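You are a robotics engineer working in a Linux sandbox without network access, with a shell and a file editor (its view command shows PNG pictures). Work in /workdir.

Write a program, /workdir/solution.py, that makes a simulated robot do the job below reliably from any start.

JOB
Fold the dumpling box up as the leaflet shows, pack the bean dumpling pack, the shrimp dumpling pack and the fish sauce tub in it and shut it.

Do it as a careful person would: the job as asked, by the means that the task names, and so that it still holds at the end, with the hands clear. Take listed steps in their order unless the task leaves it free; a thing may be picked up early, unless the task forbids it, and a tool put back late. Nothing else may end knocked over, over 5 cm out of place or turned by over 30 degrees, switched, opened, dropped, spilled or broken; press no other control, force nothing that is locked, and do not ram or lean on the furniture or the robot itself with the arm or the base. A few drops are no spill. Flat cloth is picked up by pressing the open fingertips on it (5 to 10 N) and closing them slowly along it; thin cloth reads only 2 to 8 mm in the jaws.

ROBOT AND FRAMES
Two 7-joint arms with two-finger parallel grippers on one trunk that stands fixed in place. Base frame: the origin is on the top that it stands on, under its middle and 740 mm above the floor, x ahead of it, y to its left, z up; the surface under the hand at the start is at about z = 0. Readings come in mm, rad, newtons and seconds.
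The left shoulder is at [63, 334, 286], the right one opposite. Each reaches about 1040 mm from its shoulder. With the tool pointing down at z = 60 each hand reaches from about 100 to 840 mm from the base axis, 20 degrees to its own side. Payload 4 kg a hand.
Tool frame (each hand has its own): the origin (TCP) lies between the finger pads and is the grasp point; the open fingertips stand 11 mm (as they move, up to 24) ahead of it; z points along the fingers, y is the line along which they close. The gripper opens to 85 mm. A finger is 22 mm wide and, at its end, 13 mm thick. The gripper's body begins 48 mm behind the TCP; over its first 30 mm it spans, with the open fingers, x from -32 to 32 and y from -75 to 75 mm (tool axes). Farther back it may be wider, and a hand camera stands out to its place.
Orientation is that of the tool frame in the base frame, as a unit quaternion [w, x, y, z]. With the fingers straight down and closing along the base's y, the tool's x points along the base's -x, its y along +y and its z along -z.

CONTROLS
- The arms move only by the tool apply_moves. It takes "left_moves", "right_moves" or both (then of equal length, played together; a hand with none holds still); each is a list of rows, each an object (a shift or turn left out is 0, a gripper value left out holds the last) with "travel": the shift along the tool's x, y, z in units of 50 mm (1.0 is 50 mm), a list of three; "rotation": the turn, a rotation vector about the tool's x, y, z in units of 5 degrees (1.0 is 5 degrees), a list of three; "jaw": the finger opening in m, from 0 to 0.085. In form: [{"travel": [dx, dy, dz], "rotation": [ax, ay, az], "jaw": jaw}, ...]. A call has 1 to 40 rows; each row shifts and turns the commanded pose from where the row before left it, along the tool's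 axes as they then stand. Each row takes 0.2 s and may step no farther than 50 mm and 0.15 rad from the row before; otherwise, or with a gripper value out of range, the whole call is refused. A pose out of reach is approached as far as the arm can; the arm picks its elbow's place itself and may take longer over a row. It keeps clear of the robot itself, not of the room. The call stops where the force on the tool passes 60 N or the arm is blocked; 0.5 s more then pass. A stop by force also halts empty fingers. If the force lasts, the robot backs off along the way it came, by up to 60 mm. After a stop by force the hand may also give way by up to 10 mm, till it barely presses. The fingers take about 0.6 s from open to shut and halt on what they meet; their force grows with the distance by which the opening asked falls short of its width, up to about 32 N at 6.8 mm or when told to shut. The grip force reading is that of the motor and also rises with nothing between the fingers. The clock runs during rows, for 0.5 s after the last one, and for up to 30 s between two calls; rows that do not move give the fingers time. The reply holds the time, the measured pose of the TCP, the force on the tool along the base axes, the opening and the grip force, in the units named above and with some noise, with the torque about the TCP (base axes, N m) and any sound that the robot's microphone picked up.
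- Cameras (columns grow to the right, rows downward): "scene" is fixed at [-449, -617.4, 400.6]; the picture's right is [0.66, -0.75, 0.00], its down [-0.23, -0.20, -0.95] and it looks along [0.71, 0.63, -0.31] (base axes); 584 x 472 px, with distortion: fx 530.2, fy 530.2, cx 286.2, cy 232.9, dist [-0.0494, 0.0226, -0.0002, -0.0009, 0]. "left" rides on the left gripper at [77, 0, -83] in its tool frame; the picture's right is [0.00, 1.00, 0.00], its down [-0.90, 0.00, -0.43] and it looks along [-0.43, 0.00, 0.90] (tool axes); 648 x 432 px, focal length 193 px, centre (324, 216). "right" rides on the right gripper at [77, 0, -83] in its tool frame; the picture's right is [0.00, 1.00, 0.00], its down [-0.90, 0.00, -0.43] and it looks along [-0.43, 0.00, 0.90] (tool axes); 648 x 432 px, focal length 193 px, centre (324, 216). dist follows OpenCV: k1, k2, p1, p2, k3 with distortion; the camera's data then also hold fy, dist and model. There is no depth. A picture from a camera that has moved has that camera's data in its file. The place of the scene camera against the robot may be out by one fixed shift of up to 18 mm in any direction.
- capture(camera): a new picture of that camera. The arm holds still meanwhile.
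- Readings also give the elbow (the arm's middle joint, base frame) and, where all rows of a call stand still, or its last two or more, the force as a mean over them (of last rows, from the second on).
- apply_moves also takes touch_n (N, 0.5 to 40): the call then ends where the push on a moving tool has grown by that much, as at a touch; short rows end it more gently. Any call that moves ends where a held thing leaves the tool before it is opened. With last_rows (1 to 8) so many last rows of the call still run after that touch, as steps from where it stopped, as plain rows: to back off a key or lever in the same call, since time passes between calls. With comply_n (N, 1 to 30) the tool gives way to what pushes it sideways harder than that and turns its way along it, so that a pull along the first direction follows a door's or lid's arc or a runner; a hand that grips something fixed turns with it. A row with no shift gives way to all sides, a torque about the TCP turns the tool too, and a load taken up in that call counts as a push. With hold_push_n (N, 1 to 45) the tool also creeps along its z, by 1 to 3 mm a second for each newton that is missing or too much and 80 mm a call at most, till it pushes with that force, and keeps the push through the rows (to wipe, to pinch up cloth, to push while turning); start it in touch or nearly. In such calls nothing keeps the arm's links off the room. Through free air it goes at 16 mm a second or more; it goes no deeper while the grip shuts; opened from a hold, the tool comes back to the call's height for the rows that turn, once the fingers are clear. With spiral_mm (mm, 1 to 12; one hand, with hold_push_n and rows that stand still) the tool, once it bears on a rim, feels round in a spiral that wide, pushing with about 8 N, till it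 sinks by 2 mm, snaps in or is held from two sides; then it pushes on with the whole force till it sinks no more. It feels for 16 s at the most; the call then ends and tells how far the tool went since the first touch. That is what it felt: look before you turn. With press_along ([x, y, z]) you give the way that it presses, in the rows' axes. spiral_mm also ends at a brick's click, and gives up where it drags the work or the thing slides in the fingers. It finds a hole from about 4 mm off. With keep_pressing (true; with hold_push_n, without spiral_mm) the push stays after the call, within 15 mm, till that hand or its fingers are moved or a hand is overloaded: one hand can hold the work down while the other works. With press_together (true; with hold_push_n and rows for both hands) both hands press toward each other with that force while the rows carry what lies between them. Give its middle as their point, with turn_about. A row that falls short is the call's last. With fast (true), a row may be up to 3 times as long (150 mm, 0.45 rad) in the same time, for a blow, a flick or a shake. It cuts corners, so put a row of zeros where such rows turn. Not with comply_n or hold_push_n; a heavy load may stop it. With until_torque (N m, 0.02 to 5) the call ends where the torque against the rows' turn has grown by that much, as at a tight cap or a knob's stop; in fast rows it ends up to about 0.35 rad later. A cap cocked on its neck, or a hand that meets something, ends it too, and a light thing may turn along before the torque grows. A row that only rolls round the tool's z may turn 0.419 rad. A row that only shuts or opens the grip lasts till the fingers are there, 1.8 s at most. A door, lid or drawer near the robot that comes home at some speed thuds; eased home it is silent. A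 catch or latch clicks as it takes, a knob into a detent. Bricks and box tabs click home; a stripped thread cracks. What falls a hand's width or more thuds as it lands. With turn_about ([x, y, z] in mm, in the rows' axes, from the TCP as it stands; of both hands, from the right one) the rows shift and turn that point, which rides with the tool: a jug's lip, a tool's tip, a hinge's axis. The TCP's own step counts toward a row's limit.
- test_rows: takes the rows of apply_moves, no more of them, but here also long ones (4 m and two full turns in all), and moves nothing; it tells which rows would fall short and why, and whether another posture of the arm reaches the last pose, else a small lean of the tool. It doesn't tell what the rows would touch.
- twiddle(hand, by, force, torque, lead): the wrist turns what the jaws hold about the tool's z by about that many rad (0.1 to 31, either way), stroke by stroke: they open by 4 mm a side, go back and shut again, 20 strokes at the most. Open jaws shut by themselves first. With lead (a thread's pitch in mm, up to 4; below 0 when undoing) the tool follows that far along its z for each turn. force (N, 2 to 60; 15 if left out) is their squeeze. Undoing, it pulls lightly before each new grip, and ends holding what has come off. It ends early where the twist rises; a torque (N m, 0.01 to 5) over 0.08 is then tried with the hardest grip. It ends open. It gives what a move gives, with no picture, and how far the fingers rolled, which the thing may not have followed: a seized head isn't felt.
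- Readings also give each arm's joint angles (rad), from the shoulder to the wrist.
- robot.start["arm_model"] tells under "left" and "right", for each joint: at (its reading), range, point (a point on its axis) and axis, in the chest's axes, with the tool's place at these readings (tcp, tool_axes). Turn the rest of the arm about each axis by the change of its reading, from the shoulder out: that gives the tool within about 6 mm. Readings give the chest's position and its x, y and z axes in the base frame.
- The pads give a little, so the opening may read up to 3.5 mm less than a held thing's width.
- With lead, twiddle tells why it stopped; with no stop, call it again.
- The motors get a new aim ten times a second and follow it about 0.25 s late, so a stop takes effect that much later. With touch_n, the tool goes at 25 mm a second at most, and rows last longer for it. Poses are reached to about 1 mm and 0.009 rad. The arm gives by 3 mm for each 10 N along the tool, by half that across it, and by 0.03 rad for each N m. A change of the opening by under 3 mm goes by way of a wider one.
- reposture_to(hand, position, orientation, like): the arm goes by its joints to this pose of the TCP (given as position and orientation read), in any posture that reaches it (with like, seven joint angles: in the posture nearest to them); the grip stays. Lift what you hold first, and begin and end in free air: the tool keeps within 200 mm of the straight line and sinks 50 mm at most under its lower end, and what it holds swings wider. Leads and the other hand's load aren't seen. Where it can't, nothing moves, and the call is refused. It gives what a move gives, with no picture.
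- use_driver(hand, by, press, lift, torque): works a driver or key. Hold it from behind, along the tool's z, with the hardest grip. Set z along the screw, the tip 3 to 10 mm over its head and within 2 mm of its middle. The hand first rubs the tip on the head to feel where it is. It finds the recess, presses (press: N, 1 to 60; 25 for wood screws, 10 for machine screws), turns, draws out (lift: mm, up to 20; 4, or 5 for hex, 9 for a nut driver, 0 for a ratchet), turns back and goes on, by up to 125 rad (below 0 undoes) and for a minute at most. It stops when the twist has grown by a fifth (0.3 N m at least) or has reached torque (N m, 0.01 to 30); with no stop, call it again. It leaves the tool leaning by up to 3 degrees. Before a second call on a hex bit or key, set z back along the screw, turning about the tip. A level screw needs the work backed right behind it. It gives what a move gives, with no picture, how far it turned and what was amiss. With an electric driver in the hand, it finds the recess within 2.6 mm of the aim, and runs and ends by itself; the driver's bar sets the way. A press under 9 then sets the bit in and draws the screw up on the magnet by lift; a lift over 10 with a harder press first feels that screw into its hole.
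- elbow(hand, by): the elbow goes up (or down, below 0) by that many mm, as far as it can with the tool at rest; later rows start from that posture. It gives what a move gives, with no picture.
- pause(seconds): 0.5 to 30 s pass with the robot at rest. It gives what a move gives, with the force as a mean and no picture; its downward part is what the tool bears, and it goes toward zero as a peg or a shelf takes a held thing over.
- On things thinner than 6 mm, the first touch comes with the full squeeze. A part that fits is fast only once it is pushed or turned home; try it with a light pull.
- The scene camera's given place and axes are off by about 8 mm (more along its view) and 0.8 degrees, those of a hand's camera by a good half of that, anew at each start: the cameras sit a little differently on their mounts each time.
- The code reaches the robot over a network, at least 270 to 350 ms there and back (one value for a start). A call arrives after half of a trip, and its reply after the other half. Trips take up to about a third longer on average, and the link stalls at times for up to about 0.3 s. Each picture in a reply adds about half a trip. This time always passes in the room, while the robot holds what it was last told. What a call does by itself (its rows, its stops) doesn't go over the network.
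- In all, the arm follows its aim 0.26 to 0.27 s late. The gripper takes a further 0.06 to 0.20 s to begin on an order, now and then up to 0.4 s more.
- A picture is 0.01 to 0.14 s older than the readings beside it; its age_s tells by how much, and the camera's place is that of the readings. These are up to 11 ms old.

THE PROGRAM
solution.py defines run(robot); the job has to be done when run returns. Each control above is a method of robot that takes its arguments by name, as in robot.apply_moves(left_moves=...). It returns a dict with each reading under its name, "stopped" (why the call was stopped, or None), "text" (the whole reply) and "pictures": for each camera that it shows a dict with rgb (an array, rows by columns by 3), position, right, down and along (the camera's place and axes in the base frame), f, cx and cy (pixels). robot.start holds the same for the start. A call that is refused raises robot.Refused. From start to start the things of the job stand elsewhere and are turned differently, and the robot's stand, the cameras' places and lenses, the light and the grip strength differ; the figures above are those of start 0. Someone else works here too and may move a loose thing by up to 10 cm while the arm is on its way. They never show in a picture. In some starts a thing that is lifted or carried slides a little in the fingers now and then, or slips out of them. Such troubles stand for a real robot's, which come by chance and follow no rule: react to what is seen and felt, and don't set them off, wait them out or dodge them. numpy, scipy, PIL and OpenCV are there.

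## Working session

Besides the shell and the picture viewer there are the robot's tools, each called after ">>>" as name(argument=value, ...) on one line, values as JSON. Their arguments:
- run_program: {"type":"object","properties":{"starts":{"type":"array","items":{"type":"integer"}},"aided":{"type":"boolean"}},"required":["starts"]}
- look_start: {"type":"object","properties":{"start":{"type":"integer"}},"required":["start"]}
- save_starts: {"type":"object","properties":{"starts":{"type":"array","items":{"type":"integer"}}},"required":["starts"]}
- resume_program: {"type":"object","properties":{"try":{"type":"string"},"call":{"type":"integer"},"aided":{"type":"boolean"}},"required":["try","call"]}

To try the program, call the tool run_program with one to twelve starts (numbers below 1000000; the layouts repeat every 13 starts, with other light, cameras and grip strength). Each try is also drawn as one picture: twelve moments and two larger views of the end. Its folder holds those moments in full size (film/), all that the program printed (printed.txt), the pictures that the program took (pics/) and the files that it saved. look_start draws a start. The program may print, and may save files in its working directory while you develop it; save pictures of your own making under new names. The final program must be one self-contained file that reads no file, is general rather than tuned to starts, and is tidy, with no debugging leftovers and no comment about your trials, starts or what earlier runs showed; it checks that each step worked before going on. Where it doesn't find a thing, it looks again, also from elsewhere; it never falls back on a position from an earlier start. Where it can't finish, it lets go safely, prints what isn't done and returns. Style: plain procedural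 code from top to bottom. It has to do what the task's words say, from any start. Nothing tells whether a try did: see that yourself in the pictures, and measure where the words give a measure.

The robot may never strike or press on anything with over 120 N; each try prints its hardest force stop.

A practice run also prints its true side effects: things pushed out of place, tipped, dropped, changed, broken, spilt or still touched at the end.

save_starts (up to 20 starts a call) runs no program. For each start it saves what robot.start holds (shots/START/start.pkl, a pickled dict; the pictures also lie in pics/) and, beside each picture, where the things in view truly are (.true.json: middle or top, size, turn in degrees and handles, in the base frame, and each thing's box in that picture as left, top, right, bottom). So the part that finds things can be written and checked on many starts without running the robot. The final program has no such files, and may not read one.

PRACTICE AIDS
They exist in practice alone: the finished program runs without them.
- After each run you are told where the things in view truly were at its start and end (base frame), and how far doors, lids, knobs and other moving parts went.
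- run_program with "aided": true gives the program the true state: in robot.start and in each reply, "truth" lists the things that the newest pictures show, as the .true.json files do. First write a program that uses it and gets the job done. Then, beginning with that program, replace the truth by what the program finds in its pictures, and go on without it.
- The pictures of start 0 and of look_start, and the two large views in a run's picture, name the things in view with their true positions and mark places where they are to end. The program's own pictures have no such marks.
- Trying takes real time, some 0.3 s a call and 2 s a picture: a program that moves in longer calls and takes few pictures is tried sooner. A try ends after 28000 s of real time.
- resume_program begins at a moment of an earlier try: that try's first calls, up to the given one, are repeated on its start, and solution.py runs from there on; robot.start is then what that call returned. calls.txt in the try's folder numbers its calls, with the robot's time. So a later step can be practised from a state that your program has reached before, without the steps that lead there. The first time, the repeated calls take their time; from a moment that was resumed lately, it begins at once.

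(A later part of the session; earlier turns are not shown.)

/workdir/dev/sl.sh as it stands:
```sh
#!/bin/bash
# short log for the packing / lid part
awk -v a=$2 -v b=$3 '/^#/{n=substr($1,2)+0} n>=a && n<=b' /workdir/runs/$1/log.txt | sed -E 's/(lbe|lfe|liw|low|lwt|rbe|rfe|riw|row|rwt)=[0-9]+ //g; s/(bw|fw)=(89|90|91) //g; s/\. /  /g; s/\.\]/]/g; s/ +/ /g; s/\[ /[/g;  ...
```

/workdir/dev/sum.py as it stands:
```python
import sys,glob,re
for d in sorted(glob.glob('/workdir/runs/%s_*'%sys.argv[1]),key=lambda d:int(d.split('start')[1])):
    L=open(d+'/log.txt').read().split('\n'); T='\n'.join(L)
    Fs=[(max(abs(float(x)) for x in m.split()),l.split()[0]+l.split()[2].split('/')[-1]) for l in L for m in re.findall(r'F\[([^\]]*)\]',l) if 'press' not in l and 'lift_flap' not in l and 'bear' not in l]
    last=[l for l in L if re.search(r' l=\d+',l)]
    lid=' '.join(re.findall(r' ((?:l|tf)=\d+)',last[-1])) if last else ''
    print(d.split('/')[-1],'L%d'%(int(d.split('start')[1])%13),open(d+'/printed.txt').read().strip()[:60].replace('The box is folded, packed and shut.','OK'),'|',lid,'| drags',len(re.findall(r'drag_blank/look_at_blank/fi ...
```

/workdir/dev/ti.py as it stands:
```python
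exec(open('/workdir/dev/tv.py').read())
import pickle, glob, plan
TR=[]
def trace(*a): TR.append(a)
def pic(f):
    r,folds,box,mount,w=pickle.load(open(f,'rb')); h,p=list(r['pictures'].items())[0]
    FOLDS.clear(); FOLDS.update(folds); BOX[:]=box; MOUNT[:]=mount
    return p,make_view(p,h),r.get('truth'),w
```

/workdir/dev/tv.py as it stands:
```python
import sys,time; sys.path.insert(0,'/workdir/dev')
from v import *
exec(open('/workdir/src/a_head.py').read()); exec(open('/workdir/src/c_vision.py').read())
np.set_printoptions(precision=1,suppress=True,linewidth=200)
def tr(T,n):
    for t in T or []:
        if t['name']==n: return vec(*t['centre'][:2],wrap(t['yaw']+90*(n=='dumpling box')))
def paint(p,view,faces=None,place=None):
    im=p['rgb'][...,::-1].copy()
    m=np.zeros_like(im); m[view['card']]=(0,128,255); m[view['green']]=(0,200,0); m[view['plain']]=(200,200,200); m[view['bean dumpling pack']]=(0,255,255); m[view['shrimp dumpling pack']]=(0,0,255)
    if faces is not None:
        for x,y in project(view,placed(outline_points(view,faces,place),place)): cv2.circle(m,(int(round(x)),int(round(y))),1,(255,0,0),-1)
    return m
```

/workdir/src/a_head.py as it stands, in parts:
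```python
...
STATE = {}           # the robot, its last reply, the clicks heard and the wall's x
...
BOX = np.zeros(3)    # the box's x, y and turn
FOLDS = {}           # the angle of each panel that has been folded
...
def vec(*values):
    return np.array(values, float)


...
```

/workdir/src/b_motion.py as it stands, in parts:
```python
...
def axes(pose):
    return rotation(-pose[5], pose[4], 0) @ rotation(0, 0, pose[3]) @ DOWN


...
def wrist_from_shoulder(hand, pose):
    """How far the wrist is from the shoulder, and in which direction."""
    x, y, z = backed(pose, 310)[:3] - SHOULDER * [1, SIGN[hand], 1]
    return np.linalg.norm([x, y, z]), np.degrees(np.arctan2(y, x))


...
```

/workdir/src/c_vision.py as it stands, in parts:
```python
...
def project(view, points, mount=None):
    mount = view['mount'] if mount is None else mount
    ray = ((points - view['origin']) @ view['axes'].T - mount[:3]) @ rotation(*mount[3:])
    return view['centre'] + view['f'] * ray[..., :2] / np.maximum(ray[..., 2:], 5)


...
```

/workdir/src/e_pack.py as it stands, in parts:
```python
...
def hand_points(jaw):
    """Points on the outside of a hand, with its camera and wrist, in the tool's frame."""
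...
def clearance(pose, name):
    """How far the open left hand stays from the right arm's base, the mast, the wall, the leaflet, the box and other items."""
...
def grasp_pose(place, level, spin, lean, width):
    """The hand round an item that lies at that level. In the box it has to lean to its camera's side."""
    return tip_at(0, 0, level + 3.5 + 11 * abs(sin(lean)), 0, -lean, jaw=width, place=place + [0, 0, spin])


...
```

>>> run_program(starts=[1021,1094,1081,1068,1055,1071], aided=true)

```text
start 1021: the program ran to its end; ended at 965 s after 370 calls; force stops 0; side effects: none; picture: runs/064_start1021/film.png
truly, at the start (base frame, mm): dumpling box middle [93.0, 166.0, 1.0], turned -87.0 degrees; bean dumpling pack middle [34.0, -218.0, 9.0], turned 121.0 degrees; shrimp dumpling pack middle [172.0, -230.0, 9.0], turned -20.0 degrees; fish sauce tub middle [198.0, -25.0, 9.0], turned -121.0 degrees; leaflet middle [355.0, -291.0, 133.0], turned -93.0 degrees; dumpling box tuck flap middle [350.0, 180.0, 1.0], turned to -0.0 degrees (shut 90.0, open 0.0); dumpling box lid middle [267.0, 175.0, 1.0], turned to -0.0 degrees (shut 90.0, open 0.0); dumpling box left lid wing middle [262.0, 278.0, 1.0], turned to 0.0 degrees (shut 90.0, open 0.0); dumpling box right lid wing middle [273.0, 72.0, 1.0], turned to 0.0 degrees (shut 90.0, open 0.0); dumpling box back wall middle [181.0, 171.0, 1.0], turned to -0.0 degrees (shut 90.0, open 0.0); dumpling box left back ear middle [173.0, 277.0, 1.0], turned to 0.0 degrees (shut 90.0, open 0.0); dumpling box right back ear middle [185.0, 64.0, 1.0], turned to 0.0 degrees (shut 90.0, open 0.0)
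truly, at the end (base frame, mm): dumpling box middle [442.0, 345.0, 1.0], turned -90.0 degrees; bean dumpling pack middle [442.0, 346.0, 11.0], turned 172.0 degrees; dumpling box inside top [446.0, 345.0, 2.0], turned -90.0 degrees; shrimp dumpling pack middle [444.0, 346.0, 28.0], turned 173.0 degrees; fish sauce tub middle [183.0, 27.0, 9.0], turned 25.0 degrees; dumpling box tuck flap middle [494.0, 346.0, 205.0], turned to 0.4 degrees (shut 90.0, open 0.0); dumpling box lid middle [495.0, 346.0, 121.0], turned to 0.5 degrees (shut 90.0, open 0.0); dumpling box left lid wing middle [494.0, 449.0, 122.0], turned to 0.8 degrees (shut 90.0, open 0.0); dumpling box right lid wing middle [495.0, 243.0, 122.0], turned to 1.1 degrees (shut 90.0, open 0.0); dumpling box left wall top middle [441.0, 429.0, 69.0], turned to 89.3 degrees (shut 90.0, open 0.0); dumpling box right wall top middle [442.0, 262.0, 69.0], turned to 88.3 degrees (shut 90.0, open 0.0); dumpling box front wall middle [388.0, 345.0, 35.0], turned to 89.2 degrees (shut 90.0, open 0.0); dumpling box right front ear middle [412.0, 262.0, 34.0], turned to 89.7 degrees (shut 90.0, open 0.0); dumpling box left inner wall middle [441.0, 427.0, 36.0], turned to 90.9 degrees (shut 90.0, open 0.0); dumpling box right inner wall middle [442.0, 265.0, 36.0], turned to 91.1 degrees (shut 90.0, open 0.0); dumpling box left outer wall middle [441.0, 431.0, 35.0], turned to 89.6 degrees (shut 90.0, open 0.0)
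truly, parts that move: dumpling box tuck flap turns from 90 (shut) to 0 (open) degrees: -0 at the start, -0 to 0.6 on the way, 0.4 at the end; dumpling box lid turns from 90 (shut) to 0 (open) degrees: -0 at the start, -0 to 2.7 on the way, 0.5 at the end; dumpling box left lid wing turns from 90 (shut) to 0 (open) degrees: 0 at the start, 0 to 1 on the way, 0.8 at the end; dumpling box right lid wing turns from 90 (shut) to 0 (open) degrees: 0 at the start, 0 to 2.5 on the way, 1.1 at the end; dumpling box back wall turns from 90 (shut) to 0 (open) degrees: -0 at the start, -0.1 to 90.1 on the way, 90 at the end; dumpling box left back ear turns from 90 (shut) to 0 (open) degrees: 0 at the start, 0 to 172 on the way, 89.5 at the end; dumpling box right back ear turns from 90 (shut) to 0 (open) degrees: 0 at the start, 0 to 172 on the way, 89.5 at the end; dumpling box right inner wall turns from 90 (shut) to 0 (open) degrees: 0 at the start, 0 to 103.9 on the way, 91.1 at the end
Stopped: the fish sauce tub could not be put in the box. Not done: pack the three items; shut the lid

start 1094: the program ran to its end; ended at 812 s after 325 calls; force stops 0; side effects: none; picture: runs/064_start1094/film.png
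truly, at the start (base frame, mm): dumpling box middle [70.0, 164.0, 1.0], turned -109.0 degrees; bean dumpling pack middle [114.0, -64.0, 9.0], turned -71.0 degrees; shrimp dumpling pack middle [121.0, -166.0, 9.0], turned -157.0 degrees; fish sauce tub middle [9.0, -230.0, 9.0], turned -99.0 degrees; leaflet middle [343.0, -206.0, 133.0], turned -90.0 degrees; dumpling box left lid wing middle [268.0, 206.0, 1.0], turned to 0.0 degrees (shut 90.0, open 0.0); dumpling box tuck flap middle [314.0, 82.0, 1.0], turned to -0.0 degrees (shut 90.0, open 0.0); dumpling box lid middle [235.0, 109.0, 1.0], turned to -0.0 degrees (shut 90.0, open 0.0); dumpling box left back ear middle [186.0, 238.0, 1.0], turned to 0.0 degrees (shut 90.0, open 0.0); dumpling box right lid wing middle [203.0, 11.0, 1.0], turned to 0.0 degrees (shut 90.0, open 0.0); dumpling box back wall middle [153.0, 136.0, 1.0], turned to -0.0 degrees (shut 90.0, open 0.0); dumpling box left wall top middle [120.0, 312.0, 1.0], turned to 0.0 degrees (shut 90.0, open 0.0); dumpling box left inner wall middle [131.0, 346.0, 1.0], turned to 0.0 degrees (shut 90.0, open 0.0); dumpling box left outer wall middle [108.0, 278.0, 1.0], turned to -0.0 degrees (shut 90.0, open 0.0); dumpling box right back ear middle [117.0, 35.0, 1.0], turned to 0.0 degrees (shut 90.0, open 0.0)
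truly, at the end (base frame, mm): dumpling box left wall top middle [388.0, 485.0, 69.0], turned to 89.5 degrees (shut 90.0, open 0.0); dumpling box lid middle [394.0, 402.0, 69.0], turned to 91.4 degrees (shut 90.0, open 0.0); dumpling box left lid wing middle [391.0, 477.0, 43.0], turned to 95.7 degrees (shut 90.0, open 0.0); dumpling box tuck flap middle [340.0, 400.0, 38.0], turned to 88.1 degrees (shut 90.0, open 0.0); dumpling box front wall middle [337.0, 400.0, 35.0], turned to 89.8 degrees (shut 90.0, open 0.0); dumpling box left inner wall middle [388.0, 483.0, 36.0], turned to 89.8 degrees (shut 90.0, open 0.0); dumpling box left outer wall middle [388.0, 488.0, 35.0], turned to 89.6 degrees (shut 90.0, open 0.0); dumpling box right wall top middle [394.0, 318.0, 69.0], turned to 88.7 degrees (shut 90.0, open 0.0); dumpling box back wall middle [445.0, 404.0, 35.0], turned to 88.7 degrees (shut 90.0, open 0.0); dumpling box right lid wing middle [396.0, 327.0, 43.0], turned to 95.9 degrees (shut 90.0, open 0.0); dumpling box right inner wall middle [394.0, 321.0, 36.0], turned to 90.7 degrees (shut 90.0, open 0.0); dumpling box right outer wall middle [394.0, 316.0, 35.0], turned to 89.6 degrees (shut 90.0, open 0.0)
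truly, parts that move: dumpling box left lid wing turns from 90 (shut) to 0 (open) degrees: 0 at the start, 0 to 172 on the way, 95.7 at the end; dumpling box tuck flap turns from 90 (shut) to 0 (open) degrees: -0 at the start, -0 to 113.4 on the way, 88.1 at the end; dumpling box lid turns from 90 (shut) to 0 (open) degrees: -0 at the start, -1.2 to 91.4 on the way, 91.4 at the end; dumpling box left back ear turns from 90 (shut) to 0 (open) degrees: 0 at the start, 0 to 172 on the way, 89.5 at the end; dumpling box right lid wing turns from 90 (shut) to 0 (open) degrees: 0 at the start, 0 to 172 on the way, 95.9 at the end; dumpling box back wall turns from 90 (shut) to 0 (open) degrees: -0 at the start, -0.1 to 90.1 on the way, 88.7 at the end; dumpling box left wall top turns from 90 (shut) to 0 (open) degrees: 0 at the start, 0 to 102.9 on the way, 89.5 at the end; dumpling box left inner wall turns from 90 (shut) to 0 (open) degrees: 0 at the start, 0 to 105 on the way, 89.8 at the end
The box is folded, packed and shut.

start 1081: the program ran to its end; ended at 999 s after 375 calls; force stops 0; side effects: none; picture: runs/064_start1081/film.png
truly, at the start (base frame, mm): dumpling box middle [70.0, 164.0, 1.0], turned -109.0 degrees; bean dumpling pack middle [114.0, -64.0, 9.0], turned -71.0 degrees; shrimp dumpling pack middle [121.0, -166.0, 9.0], turned -157.0 degrees; fish sauce tub middle [9.0, -230.0, 9.0], turned -99.0 degrees; leaflet middle [343.0, -206.0, 133.0], turned -90.0 degrees; dumpling box left lid wing middle [268.0, 206.0, 1.0], turned to 0.0 degrees (shut 90.0, open 0.0); dumpling box tuck flap middle [314.0, 82.0, 1.0], turned to -0.0 degrees (shut 90.0, open 0.0); dumpling box lid middle [235.0, 109.0, 1.0], turned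 to -0.0 degrees (shut 90.0, open 0.0); dumpling box left back ear middle [186.0, 238.0, 1.0], turned to 0.0 degrees (shut 90.0, open 0.0); dumpling box back wall middle [153.0, 136.0, 1.0], turned to -0.0 degrees (shut 90.0, open 0.0); dumpling box right lid wing middle [203.0, 11.0, 1.0], turned to 0.0 degrees (shut 90.0, open 0.0); dumpling box left outer wall middle [108.0, 278.0, 1.0], turned to -0.0 degrees (shut 90.0, open 0.0); dumpling box left wall top middle [120.0, 312.0, 1.0], turned to 0.0 degrees (shut 90.0, open 0.0); dumpling box left inner wall middle [131.0, 346.0, 1.0], turned to 0.0 degrees (shut 90.0, open 0.0); dumpling box right back ear middle [117.0, 35.0, 1.0], turned to 0.0 degrees (shut 90.0, open 0.0); dumpling box left front ear middle [23.0, 293.0, 1.0], turned to -0.0 degrees (shut 90.0, open 0.0)
truly, at the end (base frame, mm): dumpling box left wall top middle [388.0, 488.0, 69.0], turned to 93.7 degrees (shut 90.0, open 0.0); dumpling box lid middle [393.0, 404.0, 69.0], turned to 91.7 degrees (shut 90.0, open 0.0); dumpling box left lid wing middle [390.0, 479.0, 43.0], turned to 96.3 degrees (shut 90.0, open 0.0); dumpling box tuck flap middle [340.0, 402.0, 38.0], turned to 87.8 degrees (shut 90.0, open 0.0); dumpling box front wall middle [337.0, 402.0, 35.0], turned to 90.1 degrees (shut 90.0, open 0.0); dumpling box left inner wall middle [388.0, 485.0, 35.0], turned to 85.7 degrees (shut 90.0, open 0.0); dumpling box left outer wall middle [387.0, 490.0, 35.0], turned to 89.6 degrees (shut 90.0, open 0.0); dumpling box right wall top middle [394.0, 320.0, 69.0], turned to 87.4 degrees (shut 90.0, open 0.0); dumpling box back wall middle [445.0, 406.0, 35.0], turned to 88.5 degrees (shut 90.0, open 0.0); dumpling box right lid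 wing middle [396.0, 330.0, 43.0], turned to 96.5 degrees (shut 90.0, open 0.0); dumpling box right inner wall middle [394.0, 323.0, 36.0], turned to 92.0 degrees (shut 90.0, open 0.0); dumpling box right outer wall middle [394.0, 318.0, 35.0], turned to 89.6 degrees (shut 90.0, open 0.0)
truly, parts that move: dumpling box left lid wing turns from 90 (shut) to 0 (open) degrees: 0 at the start, 0 to 172 on the way, 96.3 at the end; dumpling box tuck flap turns from 90 (shut) to 0 (open) degrees: -0 at the start, -0 to 113.3 on the way, 87.8 at the end; dumpling box lid turns from 90 (shut) to 0 (open) degrees: -0 at the start, -2.8 to 91.7 on the way, 91.7 at the end; dumpling box left back ear turns from 90 (shut) to 0 (open) degrees: 0 at the start, 0 to 172 on the way, 89.5 at the end; dumpling box back wall turns from 90 (shut) to 0 (open) degrees: -0 at the start, -0 to 90.1 on the way, 88.5 at the end; dumpling box right lid wing turns from 90 (shut) to 0 (open) degrees: 0 at the start, 0 to 172 on the way, 96.5 at the end; dumpling box left outer wall turns from 90 (shut) to 0 (open) degrees: -0 at the start, -0.1 to 90.4 on the way, 89.6 at the end; dumpling box left wall top turns from 90 (shut) to 0 (open) degrees: 0 at the start, 0 to 102.9 on the way, 93.7 at the end
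The box is folded, packed and shut.

start 1068: the program ran to its end; ended at 923 s after 356 calls; force stops 0; side effects: none; picture: runs/064_start1068/film.png
truly, at the start (base frame, mm): dumpling box middle [70.0, 164.0, 1.0], turned -109.0 degrees; bean dumpling pack middle [114.0, -64.0, 9.0], turned -71.0 degrees; dumpling box inside top [74.0, 163.0, 2.0], turned -109.0 degrees; shrimp dumpling pack middle [121.0, -166.0, 9.0], turned -157.0 degrees; fish sauce tub middle [9.0, -230.0, 9.0], turned -99.0 degrees; leaflet middle [343.0, -206.0, 133.0], turned -90.0 degrees; dumpling box left lid wing middle [268.0, 206.0, 1.0], turned to 0.0 degrees (shut 90.0, open 0.0); dumpling box tuck flap middle [314.0, 82.0, 1.0], turned to -0.0 degrees (shut 90.0, open 0.0); dumpling box lid middle [235.0, 109.0, 1.0], turned to -0.0 degrees (shut 90.0, open 0.0); dumpling box left back ear middle [186.0, 238.0, 1.0], turned to 0.0 degrees (shut 90.0, open 0.0); dumpling box back wall middle [153.0, 136.0, 1.0], turned to -0.0 degrees (shut 90.0, open 0.0); dumpling box right lid wing middle [203.0, 11.0, 1.0], turned to 0.0 degrees (shut 90.0, open 0.0); dumpling box left outer wall middle [108.0, 278.0, 1.0], turned to -0.0 degrees (shut 90.0, open 0.0); dumpling box left wall top middle [120.0, 312.0, 1.0], turned to 0.0 degrees (shut 90.0, open 0.0); dumpling box left inner wall middle [131.0, 346.0, 1.0], turned to 0.0 degrees (shut 90.0, open 0.0); dumpling box right back ear middle [117.0, 35.0, 1.0], turned to 0.0 degrees (shut 90.0, open 0.0)
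truly, at the end (base frame, mm): dumpling box left wall top middle [389.0, 485.0, 69.0], turned to 90.6 degrees (shut 90.0, open 0.0); dumpling box lid middle [394.0, 402.0, 69.0], turned to 90.8 degrees (shut 90.0, open 0.0); dumpling box left lid wing middle [391.0, 477.0, 43.0], turned to 96.0 degrees (shut 90.0, open 0.0); dumpling box tuck flap middle [341.0, 400.0, 38.0], turned to 88.7 degrees (shut 90.0, open 0.0); dumpling box front wall middle [338.0, 400.0, 35.0], turned to 89.7 degrees (shut 90.0, open 0.0); dumpling box left inner wall middle [389.0, 483.0, 36.0], turned to 88.8 degrees (shut 90.0, open 0.0); dumpling box left outer wall middle [389.0, 488.0, 35.0], turned to 89.6 degrees (shut 90.0, open 0.0); dumpling box right wall top middle [395.0, 318.0, 69.0], turned to 89.2 degrees (shut 90.0, open 0.0); dumpling box back wall middle [446.0, 403.0, 35.0], turned to 89.3 degrees (shut 90.0, open 0.0); dumpling box right lid wing middle [396.0, 327.0, 43.0], turned to 96.1 degrees (shut 90.0, open 0.0); dumpling box right inner wall middle [395.0, 321.0, 36.0], turned to 90.2 degrees (shut 90.0, open 0.0); dumpling box right outer wall middle [395.0, 316.0, 35.0], turned to 89.6 degrees (shut 90.0, open 0.0)
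truly, parts that move: dumpling box left lid wing turns from 90 (shut) to 0 (open) degrees: 0 at the start, 0 to 172 on the way, 96 at the end; dumpling box tuck flap turns from 90 (shut) to 0 (open) degrees: -0 at the start, -0 to 113.3 on the way, 88.7 at the end; dumpling box lid turns from 90 (shut) to 0 (open) degrees: -0 at the start, -1.3 to 90.8 on the way, 90.8 at the end; dumpling box left back ear turns from 90 (shut) to 0 (open) degrees: 0 at the start, 0 to 172 on the way, 89.5 at the end; dumpling box back wall turns from 90 (shut) to 0 (open) degrees: -0 at the start, -0.2 to 90.1 on the way, 89.3 at the end; dumpling box right lid wing turns from 90 (shut) to 0 (open) degrees: 0 at the start, 0 to 172 on the way, 96.1 at the end; dumpling box left outer wall turns from 90 (shut) to 0 (open) degrees: -0 at the start, -0 to 90.4 on the way, 89.6 at the end; dumpling box left wall top turns from 90 (shut) to 0 (open) degrees: 0 at the start, 0 to 103.1 on the way, 90.6 at the end
The box is folded, packed and shut.

start 1055: the program ran to its end; ended at 907 s after 342 calls; force stops 0; side effects: none; picture: runs/064_start1055/film.png
truly, at the start (base frame, mm): dumpling box middle [70.0, 164.0, 1.0], turned -109.0 degrees; bean dumpling pack middle [114.0, -64.0, 9.0], turned -71.0 degrees; dumpling box inside top [74.0, 163.0, 2.0], turned -109.0 degrees; shrimp dumpling pack middle [121.0, -166.0, 9.0], turned -157.0 degrees; fish sauce tub middle [9.0, -230.0, 9.0], turned -99.0 degrees; leaflet middle [343.0, -206.0, 133.0], turned -90.0 degrees; dumpling box tuck flap middle [314.0, 82.0, 1.0], turned to -0.0 degrees (shut 90.0, open 0.0); dumpling box left lid wing middle [268.0, 206.0, 1.0], turned to 0.0 degrees (shut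 90.0, open 0.0); dumpling box lid middle [235.0, 109.0, 1.0], turned to -0.0 degrees (shut 90.0, open 0.0); dumpling box left back ear middle [186.0, 238.0, 1.0], turned to 0.0 degrees (shut 90.0, open 0.0); dumpling box back wall middle [153.0, 136.0, 1.0], turned to -0.0 degrees (shut 90.0, open 0.0); dumpling box right lid wing middle [203.0, 11.0, 1.0], turned to 0.0 degrees (shut 90.0, open 0.0); dumpling box right back ear middle [117.0, 35.0, 1.0], turned to 0.0 degrees (shut 90.0, open 0.0); dumpling box left outer wall middle [108.0, 278.0, 1.0], turned to -0.0 degrees (shut 90.0, open 0.0); dumpling box left wall top middle [120.0, 312.0, 1.0], turned to 0.0 degrees (shut 90.0, open 0.0); dumpling box left inner wall middle [131.0, 346.0, 1.0], turned to 0.0 degrees (shut 90.0, open 0.0)
truly, at the end (base frame, mm): dumpling box left wall top middle [390.0, 480.0, 69.0], turned to 91.3 degrees (shut 90.0, open 0.0); dumpling box lid middle [395.0, 397.0, 68.0], turned to 92.0 degrees (shut 90.0, open 0.0); dumpling box left lid wing middle [393.0, 471.0, 43.0], turned to 96.1 degrees (shut 90.0, open 0.0); dumpling box tuck flap middle [342.0, 395.0, 37.0], turned to 87.5 degrees (shut 90.0, open 0.0); dumpling box front wall middle [338.0, 395.0, 35.0], turned to 89.8 degrees (shut 90.0, open 0.0); dumpling box left inner wall middle [390.0, 477.0, 36.0], turned to 88.1 degrees (shut 90.0, open 0.0); dumpling box left outer wall middle [390.0, 483.0, 35.0], turned to 89.6 degrees (shut 90.0, open 0.0); dumpling box right wall top middle [394.0, 313.0, 69.0], turned to 89.1 degrees (shut 90.0, open 0.0); dumpling box back wall middle [446.0, 398.0, 35.0], turned to 88.7 degrees (shut 90.0, open 0.0); dumpling box right lid wing middle [396.0, 322.0, 43.0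], turned to 96.4 degrees (shut 90.0, open 0.0); dumpling box right inner wall middle [394.0, 316.0, 36.0], turned to 90.3 degrees (shut 90.0, open 0.0); dumpling box right outer wall middle [394.0, 310.0, 35.0], turned to 89.6 degrees (shut 90.0, open 0.0); leaflet middle [343.0, -206.0, 133.0], turned -90.0 degrees
truly, parts that move: dumpling box tuck flap turns from 90 (shut) to 0 (open) degrees: -0 at the start, -0 to 113.3 on the way, 87.5 at the end; dumpling box left lid wing turns from 90 (shut) to 0 (open) degrees: 0 at the start, 0 to 172 on the way, 96.1 at the end; dumpling box lid turns from 90 (shut) to 0 (open) degrees: -0 at the start, -2.2 to 92 on the way, 92 at the end; dumpling box left back ear turns from 90 (shut) to 0 (open) degrees: 0 at the start, 0 to 172 on the way, 89.5 at the end; dumpling box back wall turns from 90 (shut) to 0 (open) degrees: -0 at the start, -0.1 to 90.1 on the way, 88.7 at the end; dumpling box right lid wing turns from 90 (shut) to 0 (open) degrees: 0 at the start, 0 to 172 on the way, 96.4 at the end; dumpling box right back ear turns from 90 (shut) to 0 (open) degrees: 0 at the start, 0 to 172 on the way, 89.5 at the end; dumpling box left outer wall turns from 90 (shut) to 0 (open) degrees: -0 at the start, -0 to 90.4 on the way, 89.6 at the end
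The box is folded, packed and shut.

start 1071: the program ran to its end; ended at 822 s after 321 calls; force stops 0; side effects: none; picture: runs/064_start1071/film.png
truly, at the start (base frame, mm): dumpling box middle [178.0, 130.0, 1.0], turned -75.0 degrees; bean dumpling pack middle [21.0, -162.0, 9.0], turned 168.0 degrees; dumpling box inside top [181.0, 131.0, 2.0], turned -75.0 degrees; shrimp dumpling pack middle [146.0, -169.0, 9.0], turned 118.0 degrees; fish sauce tub middle [162.0, -319.0, 9.0], turned 122.0 degrees; leaflet middle [381.0, -280.0, 133.0], turned -95.0 degrees; dumpling box right lid wing middle [373.0, 76.0, 1.0], turned to 0.0 degrees (shut 90.0, open 0.0); dumpling box right back ear middle [288.0, 49.0, 1.0], turned to 0.0 degrees (shut 90.0, open 0.0); dumpling box lid middle [346.0, 176.0, 1.0], turned to -0.0 degrees (shut 90.0, open 0.0); dumpling box back wall middle [262.0, 153.0, 1.0], turned to -0.0 degrees (shut 90.0, open 0.0); dumpling box tuck flap middle [426.0, 197.0, 1.0], turned to -0.0 degrees (shut 90.0, open 0.0); dumpling box right outer wall middle [209.0, 14.0, 1.0], turned to -0.0 degrees (shut 90.0, open 0.0); dumpling box right wall top middle [218.0, -21.0, 1.0], turned to 0.0 degrees (shut 90.0, open 0.0); dumpling box right inner wall middle [228.0, -55.0, 1.0], turned to 0.0 degrees (shut 90.0, open 0.0); dumpling box left lid wing middle [319.0, 275.0, 1.0], turned to 0.0 degrees (shut 90.0, open 0.0); dumpling box left back ear middle [233.0, 256.0, 1.0], turned to 0.0 degrees (shut 90.0, open 0.0)
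truly, at the end (base frame, mm): dumpling box middle [440.0, 346.0, 1.0], turned -88.0 degrees; bean dumpling pack middle [425.0, 299.0, 11.0], turned 1.0 degrees; dumpling box left wall top middle [437.0, 430.0, 69.0], turned to 90.3 degrees (shut 90.0, open 0.0); dumpling box lid middle [444.0, 347.0, 79.0], turned to 80.3 degrees (shut 90.0, open 0.0); dumpling box tuck flap middle [391.0, 345.0, 58.0], turned to 97.7 degrees (shut 90.0, open 0.0); dumpling box left lid wing middle [436.0, 420.0, 54.0], turned to 99.2 degrees (shut 90.0, open 0.0); dumpling box front wall middle [387.0, 345.0, 35.0], turned to 90.5 degrees (shut 90.0, open 0.0); dumpling box left inner wall middle [437.0, 427.0, 36.0], turned to 89.1 degrees (shut 90.0, open 0.0); dumpling box left outer wall middle [437.0, 432.0, 35.0], turned to 89.6 degrees (shut 90.0, open 0.0); dumpling box right wall top middle [443.0, 263.0, 69.0], turned to 88.7 degrees (shut 90.0, open 0.0); dumpling box right lid wing middle [441.0, 272.0, 54.0], turned to 97.8 degrees (shut 90.0, open 0.0); dumpling box back wall middle [494.0, 348.0, 35.0], turned to 88.7 degrees (shut 90.0, open 0.0); dumpling box right outer wall middle [443.0, 260.0, 35.0], turned to 89.6 degrees (shut 90.0, open 0.0)
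truly, parts that move: dumpling box right lid wing turns from 90 (shut) to 0 (open) degrees: 0 at the start, 0 to 172 on the way, 97.8 at the end; dumpling box right back ear turns from 90 (shut) to 0 (open) degrees: 0 at the start, 0 to 172 on the way, 89.5 at the end; dumpling box lid turns from 90 (shut) to 0 (open) degrees: -0 at the start, -2.3 to 81.1 on the way, 80.3 at the end; dumpling box back wall turns from 90 (shut) to 0 (open) degrees: -0 at the start, -0.1 to 90.1 on the way, 88.7 at the end; dumpling box tuck flap turns from 90 (shut) to 0 (open) degrees: -0 at the start, -0 to 113.2 on the way, 97.7 at the end; dumpling box right outer wall turns from 90 (shut) to 0 (open) degrees: -0 at the start, -0 to 90.4 on the way, 89.6 at the end; dumpling box right wall top turns from 90 (shut) to 0 (open) degrees: 0 at the start, 0 to 102.9 on the way, 88.7 at the end; dumpling box right inner wall turns from 90 (shut) to 0 (open) degrees: 0 at the start, 0 to 106.9 on the way, 90.7 at the end
The box is folded, packed and shut.
```

```bash
cd /workdir && python3 dev/sum.py 064; grep -E 'PIC pack|>> (tub|grasp)|held thing|slide_item' runs/064_start1021/log.txt | sed -E 's/np.float64//g; s/pack_items\/pack_item\///; s/\.0([,\)\]])/\1/g; s/([0-9]\.[0-9]{2})[0-9]+/\1/g; s/\(.bean.*\(.fish/(fish/; s/(lbe|lfe|liw|low|lwt|rbe|rfe|riw|row|rwt|bw|fw)=[0-9]+ //g' | sed -n 18,44p | cut -c1-200; grep -c slide_item runs/064*/log.txt; grep -h -E 'raise_side_wall' runs/064_start1021/log.txt | tail -4 | sed -E 's/.*B\[/B[/' | cut -c1-200
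```

```text
064_start1021 L7 Stopped: the fish sauce tub could not be put in the box. Not | l=2 | drags 2 ears 2 clicks ['2', '2'] seat 0 slips 1 picks 3 wings 0 F [(9, '#24drag_blank'), (11, '#36drag_blank')] WRIST raise_back_wall/grip WRIST raise_back_wall SPIN WRIST get_ready
064_start1055 L2 OK | l=92 tf=88 | drags 2 ears 2 clicks ['2', '2'] seat 0 slips 0 picks 4 wings 2 F [(11, '#197seat_tabs'), (15, '#168seat_tabs')] WRIST raise_back_wall/grip WRIST raise_back_wall SPIN
064_start1068 L2 OK | l=91 tf=89 | drags 2 ears 2 clicks ['2', '2'] seat 0 slips 0 picks 4 wings 2 F [(15, '#170seat_tabs'), (18, '#199seat_tabs')] WRIST raise_back_wall/grip WRIST raise_back_wall SPIN
064_start1071 L5 OK | l=80 tf=98 | drags 2 ears 2 clicks ['2', '2'] seat 0 slips 0 picks 3 wings 2 F [(11, '#197seat_tabs'), (32, '#316shut_lid')] WRIST raise_back_wall/grip WRIST raise_back_wall SPIN WRIST get_ready
064_start1081 L2 OK | l=92 tf=88 | drags 2 ears 2 clicks ['2', '2'] seat 0 slips 2 picks 6 wings 2 F [(18, '#199seat_tabs'), (20, '#170seat_tabs')] WRIST raise_back_wall/grip WRIST raise_back_wall SPIN
064_start1094 L2 OK | l=91 tf=88 | drags 2 ears 2 clicks ['2', '2'] seat 0 slips 0 picks 3 wings 2 F [(9, '#200seat_tabs'), (11, '#36drag_blank')] WRIST raise_back_wall/grip WRIST raise_back_wall SPIN
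#247 PIC lies_in_box (fish', [198.0, -25.0, 9.0], -121.0, 0)
#251 PIC find_item (fish', [198.0, -25.0, 9.0], -121.0, 0)
  >> tub 198.0 -26.0 0.26 1.16 0.87 0.20
  >> grasp (3.89, (28.15), array([197.7, -23.8,  25.8, -60. ,  -3.5,   6.1]), 7, 44)
  >> grasp (3.89, (28.15), array([197.7, -23.8,  25.8, -60. ,  -3.5,   6.1]), 7, 44)
#253 PIC pick_up (fish', [198.0, -25.0, 9.0], -121.0, 0)
  >> tub 199.0 -24.0 0.23 1.08 0.88 0.15
  >> grasp (3.89, (29.01), array([196.7, -22.8,  25.8, -60. ,  -3.5,   6.1]), 7, 44)
#259 t651 pack_items/pack_item B[442. 345.   1.] y0 t0 | l [-265.1 -433.6  104.3] e[-190.  -260.4  -15.7] F[-0.3  0.2  0.2] g36.3 ['stopped in row 16 (left hand): the held thing left the tool; the com
#263 PIC lies_in_box (fish', [183.0, 27.0, 9.0], 25.0, 180)
  >> tub 357.07 260.81 0.0 0.01 97.68 0.0
  >> tub 357.07 260.81 0.0 0.01 95.46 0.0
  >> tub 357.07 260.81 0.0 0.01 94.87 0.0
#265 PIC lies_in_box (fish', [183.0, 27.0, 9.0], 25.0, 180)
  >> tub 357.07 260.81 0.0 0.01 96.19 0.0
  >> tub 357.07 260.81 0.0 0.01 95.70 0.0
  >> tub 357.07 260.81 0.0 0.01 93.74 0.0
#268 PIC find_item (fish', [183.0, 27.0, 9.0], 25.0, 180)
  >> tub -180.0 -430.0 0.0 0.01 0.0 0.0
#270 PIC find_item (fish', [183.0, 27.0, 9.0], 25.0, 180)
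  >> tub -180.0 -430.0 -0.0 0.01 67.02 -0.63
#272 PIC find_item (fish', [183.0, 27.0, 9.0], 25.0, 180)
  >> tub -180.0 -430.0 0.0 0.01 19.71 -0.00
#274 PIC find_item (fish', [183.0, 27.0, 9.0], 25.0, 180)
  >> tub -180.0 -430.0 0.0 0.01 0.0 0.0
#276 PIC find_item (fish', [183.0, 27.0, 9.0], 25.0, 180)
  >> tub -180.0 -430.0 0.0 0.01 0.0 0.0
runs/064_start1021/log.txt:0
runs/064_start1055/log.txt:0
runs/064_start1068/log.txt:10
runs/064_start1071/log.txt:0
runs/064_start1081/log.txt:0
runs/064_start1094/log.txt:0
B[446. 346.   1.] y0 t0 | l [-60.4 188.   47.5] e[-0.6 -0.4 -0. ] F[-1.8 -0.7  0.2] g0.2 | r [-54.6 -56.1  52.1] e[-1.9  1.3  3.1] F[-3.5 -1.3  6.1] g1.8 
B[446. 346.   1.] y0 t0 | l [-62.1 182.7  55.2] e[-0.3 -0.9  0.4] F[-0.8 -0.7  0.3] g0.2 | r [-54.9 -56.1  52.1] e[-0.2  1.3  3.1] F[-2.5 -0.8  4. ] g1.8 
B[446. 346.   1.] y0 t0 | l [-55.1 104.3 121.7] e[0.2 0.5 0.8] F[-0.9  0.1 -0.2] g0.2 
B[446. 346.   1.] y0 t0 | l [-53.6 103.7 120.9] e[-0.3 -0.1  0. ] F[-0.1 -0.3 -0.4] g0.2 | r [-54.4 -55.8  52.1] e[-4.7  1.6  1.1] F[-7.2 -2.4  3.1] g1.8 
```

```bash
cd /workdir && cat > tmp/crop.py <<'E'
exec(open('/workdir/dev/ti.py').read())
ims=[]
for f in sys.argv[1:]:
    p,v,T,w=pic('runs/'+f+'.pkl'); t=[x for x in T if 'fish' in x['name']]
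    if not t: continue
    c=vec(*t[0]['centre']); x,y=project(v,c[None])[0].round().astype(int)
    im=cv2.copyMakeBorder(p['rgb'][...,::-1].copy(),60,60,60,60,0)[y+20:y+100,x+20:x+100]
    if im.shape[:2]!=(80,80): continue
    ims.append(cv2.resize(im,(240,240),interpolation=cv2.INTER_CUBIC))
    rgb=cv2.GaussianBlur(p['rgb'].astype(np.float32),(0,0),0.7)+6
    top=project(v,(c+[0,0,9])[None])[0].round().astype(int)
    if 0<=top[1]<432 and 0<=top[0]<648: print(f,c,t[0]['tilt'],rgb[top[1],top[0]],'light %.2f'%v['light'][top[1],top[0]],'scarlet',v['shrimp dumpling pack'][top[1],top[0]],'card',v['card'][top[1],top[0]])
while len(ims)%5: ims.append(ims[0]*0)
cv2.imwrite('tmp/a.png',np.vstack([np.hstack(ims[i:i+5]) for i in range(0,len(ims),5)]))
E
python3 tmp/crop.py 064_start1021/p{251,253,268,270,272,274,276} 063_start1027/p{266,268,270,272,274}; dev/sl.sh 064_start1021 254 261 200; grep -E 'held thing' runs/0{5[4-9],6}*/log.txt | sed -E 's/log.txt:#([0-9]+) t[0-9]+ [a-z_]*\/?/ \1 /; s/(lbe|lfe|liw|llw|rlw|low|lwt|rbe|rfe|riw|row|rwt|bw|fw|l|tf)=[0-9]+ //g; s/B\[.*\| l//; s/e\[.*F\[[^]]*\]//; s/\(left.*//' | cut -c1-150
```

```text
064_start1021/p251 [198. -25.   9.] 0 [223.4 227.  237. ] light 1.18 scarlet False card False
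064_start1021/p253 [198. -25.   9.] 0 [199.7 204.6 213.9] light 1.10 scarlet False card False
064_start1021/p268 [183.  27.   9.] 180 [159.7  99.7  76.3] light 0.57 scarlet False card True
064_start1021/p270 [183.  27.   9.] 180 [147.8  85.9  51.8] light 0.49 scarlet False card False
064_start1021/p272 [183.  27.   9.] 180 [134.3  79.   51.5] light 0.53 scarlet False card True
064_start1021/p274 [183.  27.   9.] 180 [161.3 106.6  92.8] light 0.60 scarlet False card True
064_start1021/p276 [183.  27.   9.] 180 [150.   91.1  64.4] light 0.53 scarlet False card True
063_start1027/p266 [138. -45.   9.] 180 [127.9  71.4  45.8] light 0.52 scarlet False card True
063_start1027/p268 [138. -45.   9.] 180 [140.6  74.6  39.6] light 0.51 scarlet False card False
063_start1027/p270 [138. -45.   9.] 180 [133.1  69.6  36.7] light 0.52 scarlet False card False
063_start1027/p272 [138. -45.   9.] 180 [155.9  83.5  47.3] light 0.51 scarlet False card False
063_start1027/p274 [138. -45.   9.] 180 [178.2 141.  141.2] light 0.94 scarlet False card False
#254 pick_up rlw=1 B[442 345 1] y0 t0 | l [-251.2 -361.2 69.8] e[-0.6 0.9 -0.7] F[0.3 -0.2 -0.8] g84.9 
#255 pick_up rlw=1 B[442 345 1] y0 t0 | l [-247.1 -368 24.5] e[0.8 -1.1 -1.3] F[-0.2 -0 -0.1] g84.9 
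#256 grip rlw=1 B[442 345 1] y0 t0 | l [-247.1 -368.1 24.8] e[0.5 -0.8 -0.5] F[0 0.1 0.4] g43.6 
#257 pick_up rlw=1 B[442 345 1] y0 t0 | l [-251 -361.5 85.1] e[0 -0.2 0.5] F[0 0 0.1] g43.6 
#258 pick_up B[442 345 1] y0 t0 | l [-264.6 -433.5 130.3] e[0.5 0.5 0.3] F[0.5 -0.2 0.1] g43.6 
#259 pack_item B[442 345 1] y0 t0 | l [-265.1 -433.6 104.3] e[-190 -260.4 -15.7] F[-0.3 0.2 0.2] g36.3 ['stopped in row 16 (left hand): the held thing left the tool
#260 pack_item rlw=1 B[442 345 1] y0 t0 
#261 set_down B[442 345 1] y0 t0 | l [0.2 0.5 110.8] e[0.9 -0 -0.4] F[0.2 0.5 -0.5] g36.3 
runs/055_start13/ 159 fold_side/roll_inner_wall B[445. 346.   1.] y0 t0 | r [ -3.3 -64.   58.6]  g46.4 ['stopped in row 4 (right hand): the held thing
runs/055_start13/ 213 pack_item  [-264.8 -437.9  101.7]  g46.2 ['heard: thud', 'stopped in row 7 
runs/055_start17/ 26   B[162. 293.   1.] y3 t0 | r [315.7 -80.2  32.2]  g85.1 ['stopped in row 3 (right hand): the held thing left the tool; the comma
runs/055_start17/ 40  B[195. 284.   1.] y-1 t0 | r [188.3 -30.8  25. ]  g85.2 ['stopped in row 3 (right hand): the held thing left the tool; the comma
runs/055_start18/ 25   B[184. 238.   1.] y6 t0 | r [206.3  95.9  30.9]  g85.2 ['stopped in row 3 (right hand): the held thing left the tool; the comma
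runs/055_start19/ 26   B[189. 253.   1.] y3 t0 | r [176.6  77.7  29.2]  g85.2 ['stopped in row 3 (right hand): the held thing left the tool; the comma
runs/055_start19/ 235 pack_item/pick_up  [-273.2 -453.8   83.1]  g45.8 ['stopped in row 6 
runs/055_start19/ 253 pack_item  [-265.5 -435.3  108.4]  g45.6 ['heard: thud', 'stopped in row 9 
runs/055_start20/ 214 pack_item  [-190.6 -219.2   75. ]  g46.3 ['stopped in row 40 
runs/055_start22/ 26   B[182. 263.   1.] y4 t0 | r [225.9  39.   29.5]  g85.3 ['stopped in row 3 (right hand): the held thing left the tool; the comma
runs/055_start22/ 172 fold_side/roll_inner_wall B[445. 347.   1.] y0 t0 | r [ -4.  -77.7  47. ]  g20.5 ['stopped in row 4 (right hand): the held thing
runs/055_start25/ 37   B[196. 277.   1.] y1 t0 | r [180.6  16.6  29.3]  g85.3 ['stopped in row 3 (right hand): the held thing left the tool; the comma
runs/056_start29/ 258 pack_item  [ -80.7 -175.9   76.5]  g45.6 ['stopped in row 23 
runs/056_start29/ 294 pack_item  [-248.3 -315.8   76.6]  g36.0 ['stopped in row 36 
runs/056_start30/ 26   B[166. 286.   1.] y3 t0 | r [316.  -80.8  33.3]  g85.0 ['stopped in row 3 (right hand): the held thing left the tool; the comma
runs/056_start31/ 25   B[182. 237.   1.] y7 t0 | r [206.   97.8  30.3]  g85.0 ['stopped in row 3 (right hand): the held thing left the tool; the comma
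runs/056_start31/ 38   B[194. 276.   1.] y0 t0 | r [171.8  21.5  29. ]  g85.3 ['stopped in row 3 (right hand): the held thing left the tool; the comma
runs/056_start31/ 258 pack_item  [-158.3 -211.1   74.7]  g39.3 ['stopped in row 16 
runs/056_start33/ 166 fold_side/roll_inner_wall B[446. 341.   1.] y0 t0 | r [ -4.1 -78.   49.1]  g20.5 ['stopped in row 4 (right hand): the held thing
runs/056_start35/ 26   B[183. 266.   1.] y4 t0 | r [231.9  38.3  32.2]  g85.7 ['stopped in row 3 (right hand): the held thing left the tool; the comma
runs/056_start35/ 265 pack_item  [-230.9 -277.4   77.2]  g36.4 ['stopped in row 39 
runs/056_start36/ 258 pack_item  [-148.  -202.4   75. ]  g36.0 ['stopped in row 38 
runs/056_start37/ 26   B[191. 268.   1.] y2 t0 | r [175.3  40.   30.4]  g85.2 ['stopped in row 3 (right hand): the held thing left the tool; the comma
runs/056_start38/ 197 fold_side/seat_tabs  [-3.5 82.8 38. ]  g6.5 ['heard: click, click', 'stopped in row 7 
runs/063_start1014/ 168 fold_side/roll_inner_wall B[445. 346.   1.] y0 t0 | r [ -3.4 -78.6  48.4]  g19.8 ['stopped in row 4 (right hand): the held thi
runs/063_start1027/ 256 pack_item/pick_up   [-318.1 -463.1  128.3]  g35.9 ['stopped in row 10 
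runs/063_start1090/ 169 fold_side/roll_inner_wall B[445. 345.   1.] y0 t0 | r [ -3.8 -65.9  58.2]  g46.4 ['stopped in row 4 (right hand): the held thi
runs/063_start1094/ 217 pack_item  [-128.1 -235.5   75.9]  g45.6 ['stopped in row 23 
runs/064_start1021/ 199 fold_side/seat_tabs  [-3.4 84.3 41.7]  g6.5 ['heard: click, click', 'stopped in row 5 
runs/064_start1021/ 259 pack_item  [-265.1 -433.6  104.3]  g36.3 ['stopped in row 16 
runs/064_start1055/ 163 fold_side/roll_inner_wall B[395. 397.   1.] y0 t0 | r [ -3.7 -64.2  59.7]  g46.1 ['stopped in row 3 (right hand): the held thi
runs/064_start1081/ 164 fold_side/roll_inner_wall B[395. 399.   1.] y0 t0 | r [ -3.8 -66.1  57.8]  g49.8 ['stopped in row 4 (right hand): the held thi
runs/064_start1081/ 167 fold_side/roll_inner_wall B[395. 399.   1.] y0 t0 | r [ -4.4 -77.9  47.9]  g20.2 ['stopped in row 4 (right hand): the held thi
runs/064_start1081/ 255 pack_item/pick_up   [-264.4 -562.9   83.7]  g45.7 ['stopped in row 6 
runs/064_start1081/ 271 pack_item/pick_up   [-266.1 -562.6   84.2]  g46.0 ['stopped in row 6 
```

View /workdir/tmp/a.png

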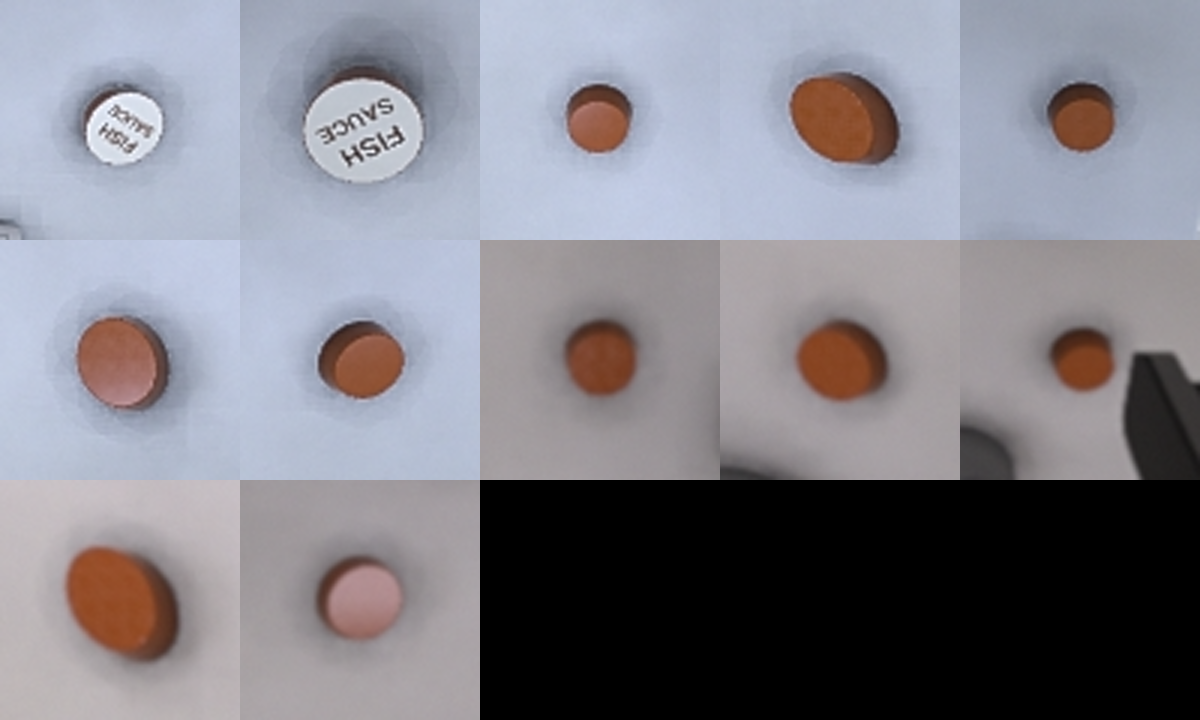

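```bash
cd /workdir && cat > tmp/flip.py <<'E'
exec(open('/workdir/dev/ti.py').read())
exec(open('/workdir/src/b_motion.py').read())
exec(open('/workdir/src/e_pack.py').read())
FOLDS['front wall']=90
res=[]
for x in range(110,260,15):
  for y in range(-220,60,20):
    for spin in range(0,360,15):
      worst=99; ds=[]
      for w in (450,500):
        STATE['wall']=w; BOX[:]=w-54,345+1.1*(500-w),0
        for lean in (-52,-25,0,38):
            pose=grasp_pose(vec(x,y,spin),0,0,lean,44)
            d,h=wrist_from_shoulder('left',pose); ds.append(d)
            ok=min(d-280,720-d,pose[3]-h-25,335-pose[3]+h)
            worst=min(worst,ok,clearance(pose,''))
            if worst<0: break
        if worst<0: break
      if worst>0: res.append((round(worst),x,y,spin,round(min(ds)),round(max(ds))))
res.sort(reverse=True); print(len(res)); print(*res[:14],sep='\n')
for lean in (-52,38):
    p=grasp_pose(vec(0,0,0),0,0,lean,44); print(lean,p,(hand_points(44)@axes(p).T+p[:3])[:,2][12:].min())
E
python3 tmp/flip.py
```

```text
5
(8, 110, -100, 225, 346, 633)
(5, 110, -120, 225, 363, 652)
(4, 125, -80, 225, 339, 610)
(4, 125, -100, 225, 355, 630)
(4, 110, -100, 45, 347, 582)
-52 [16.7  0.  25.2  0.  52.   0. ] 29.543176215714016
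38 [-13.    0.   26.9   0.  -38.    0. ] 20.797144310586646
```

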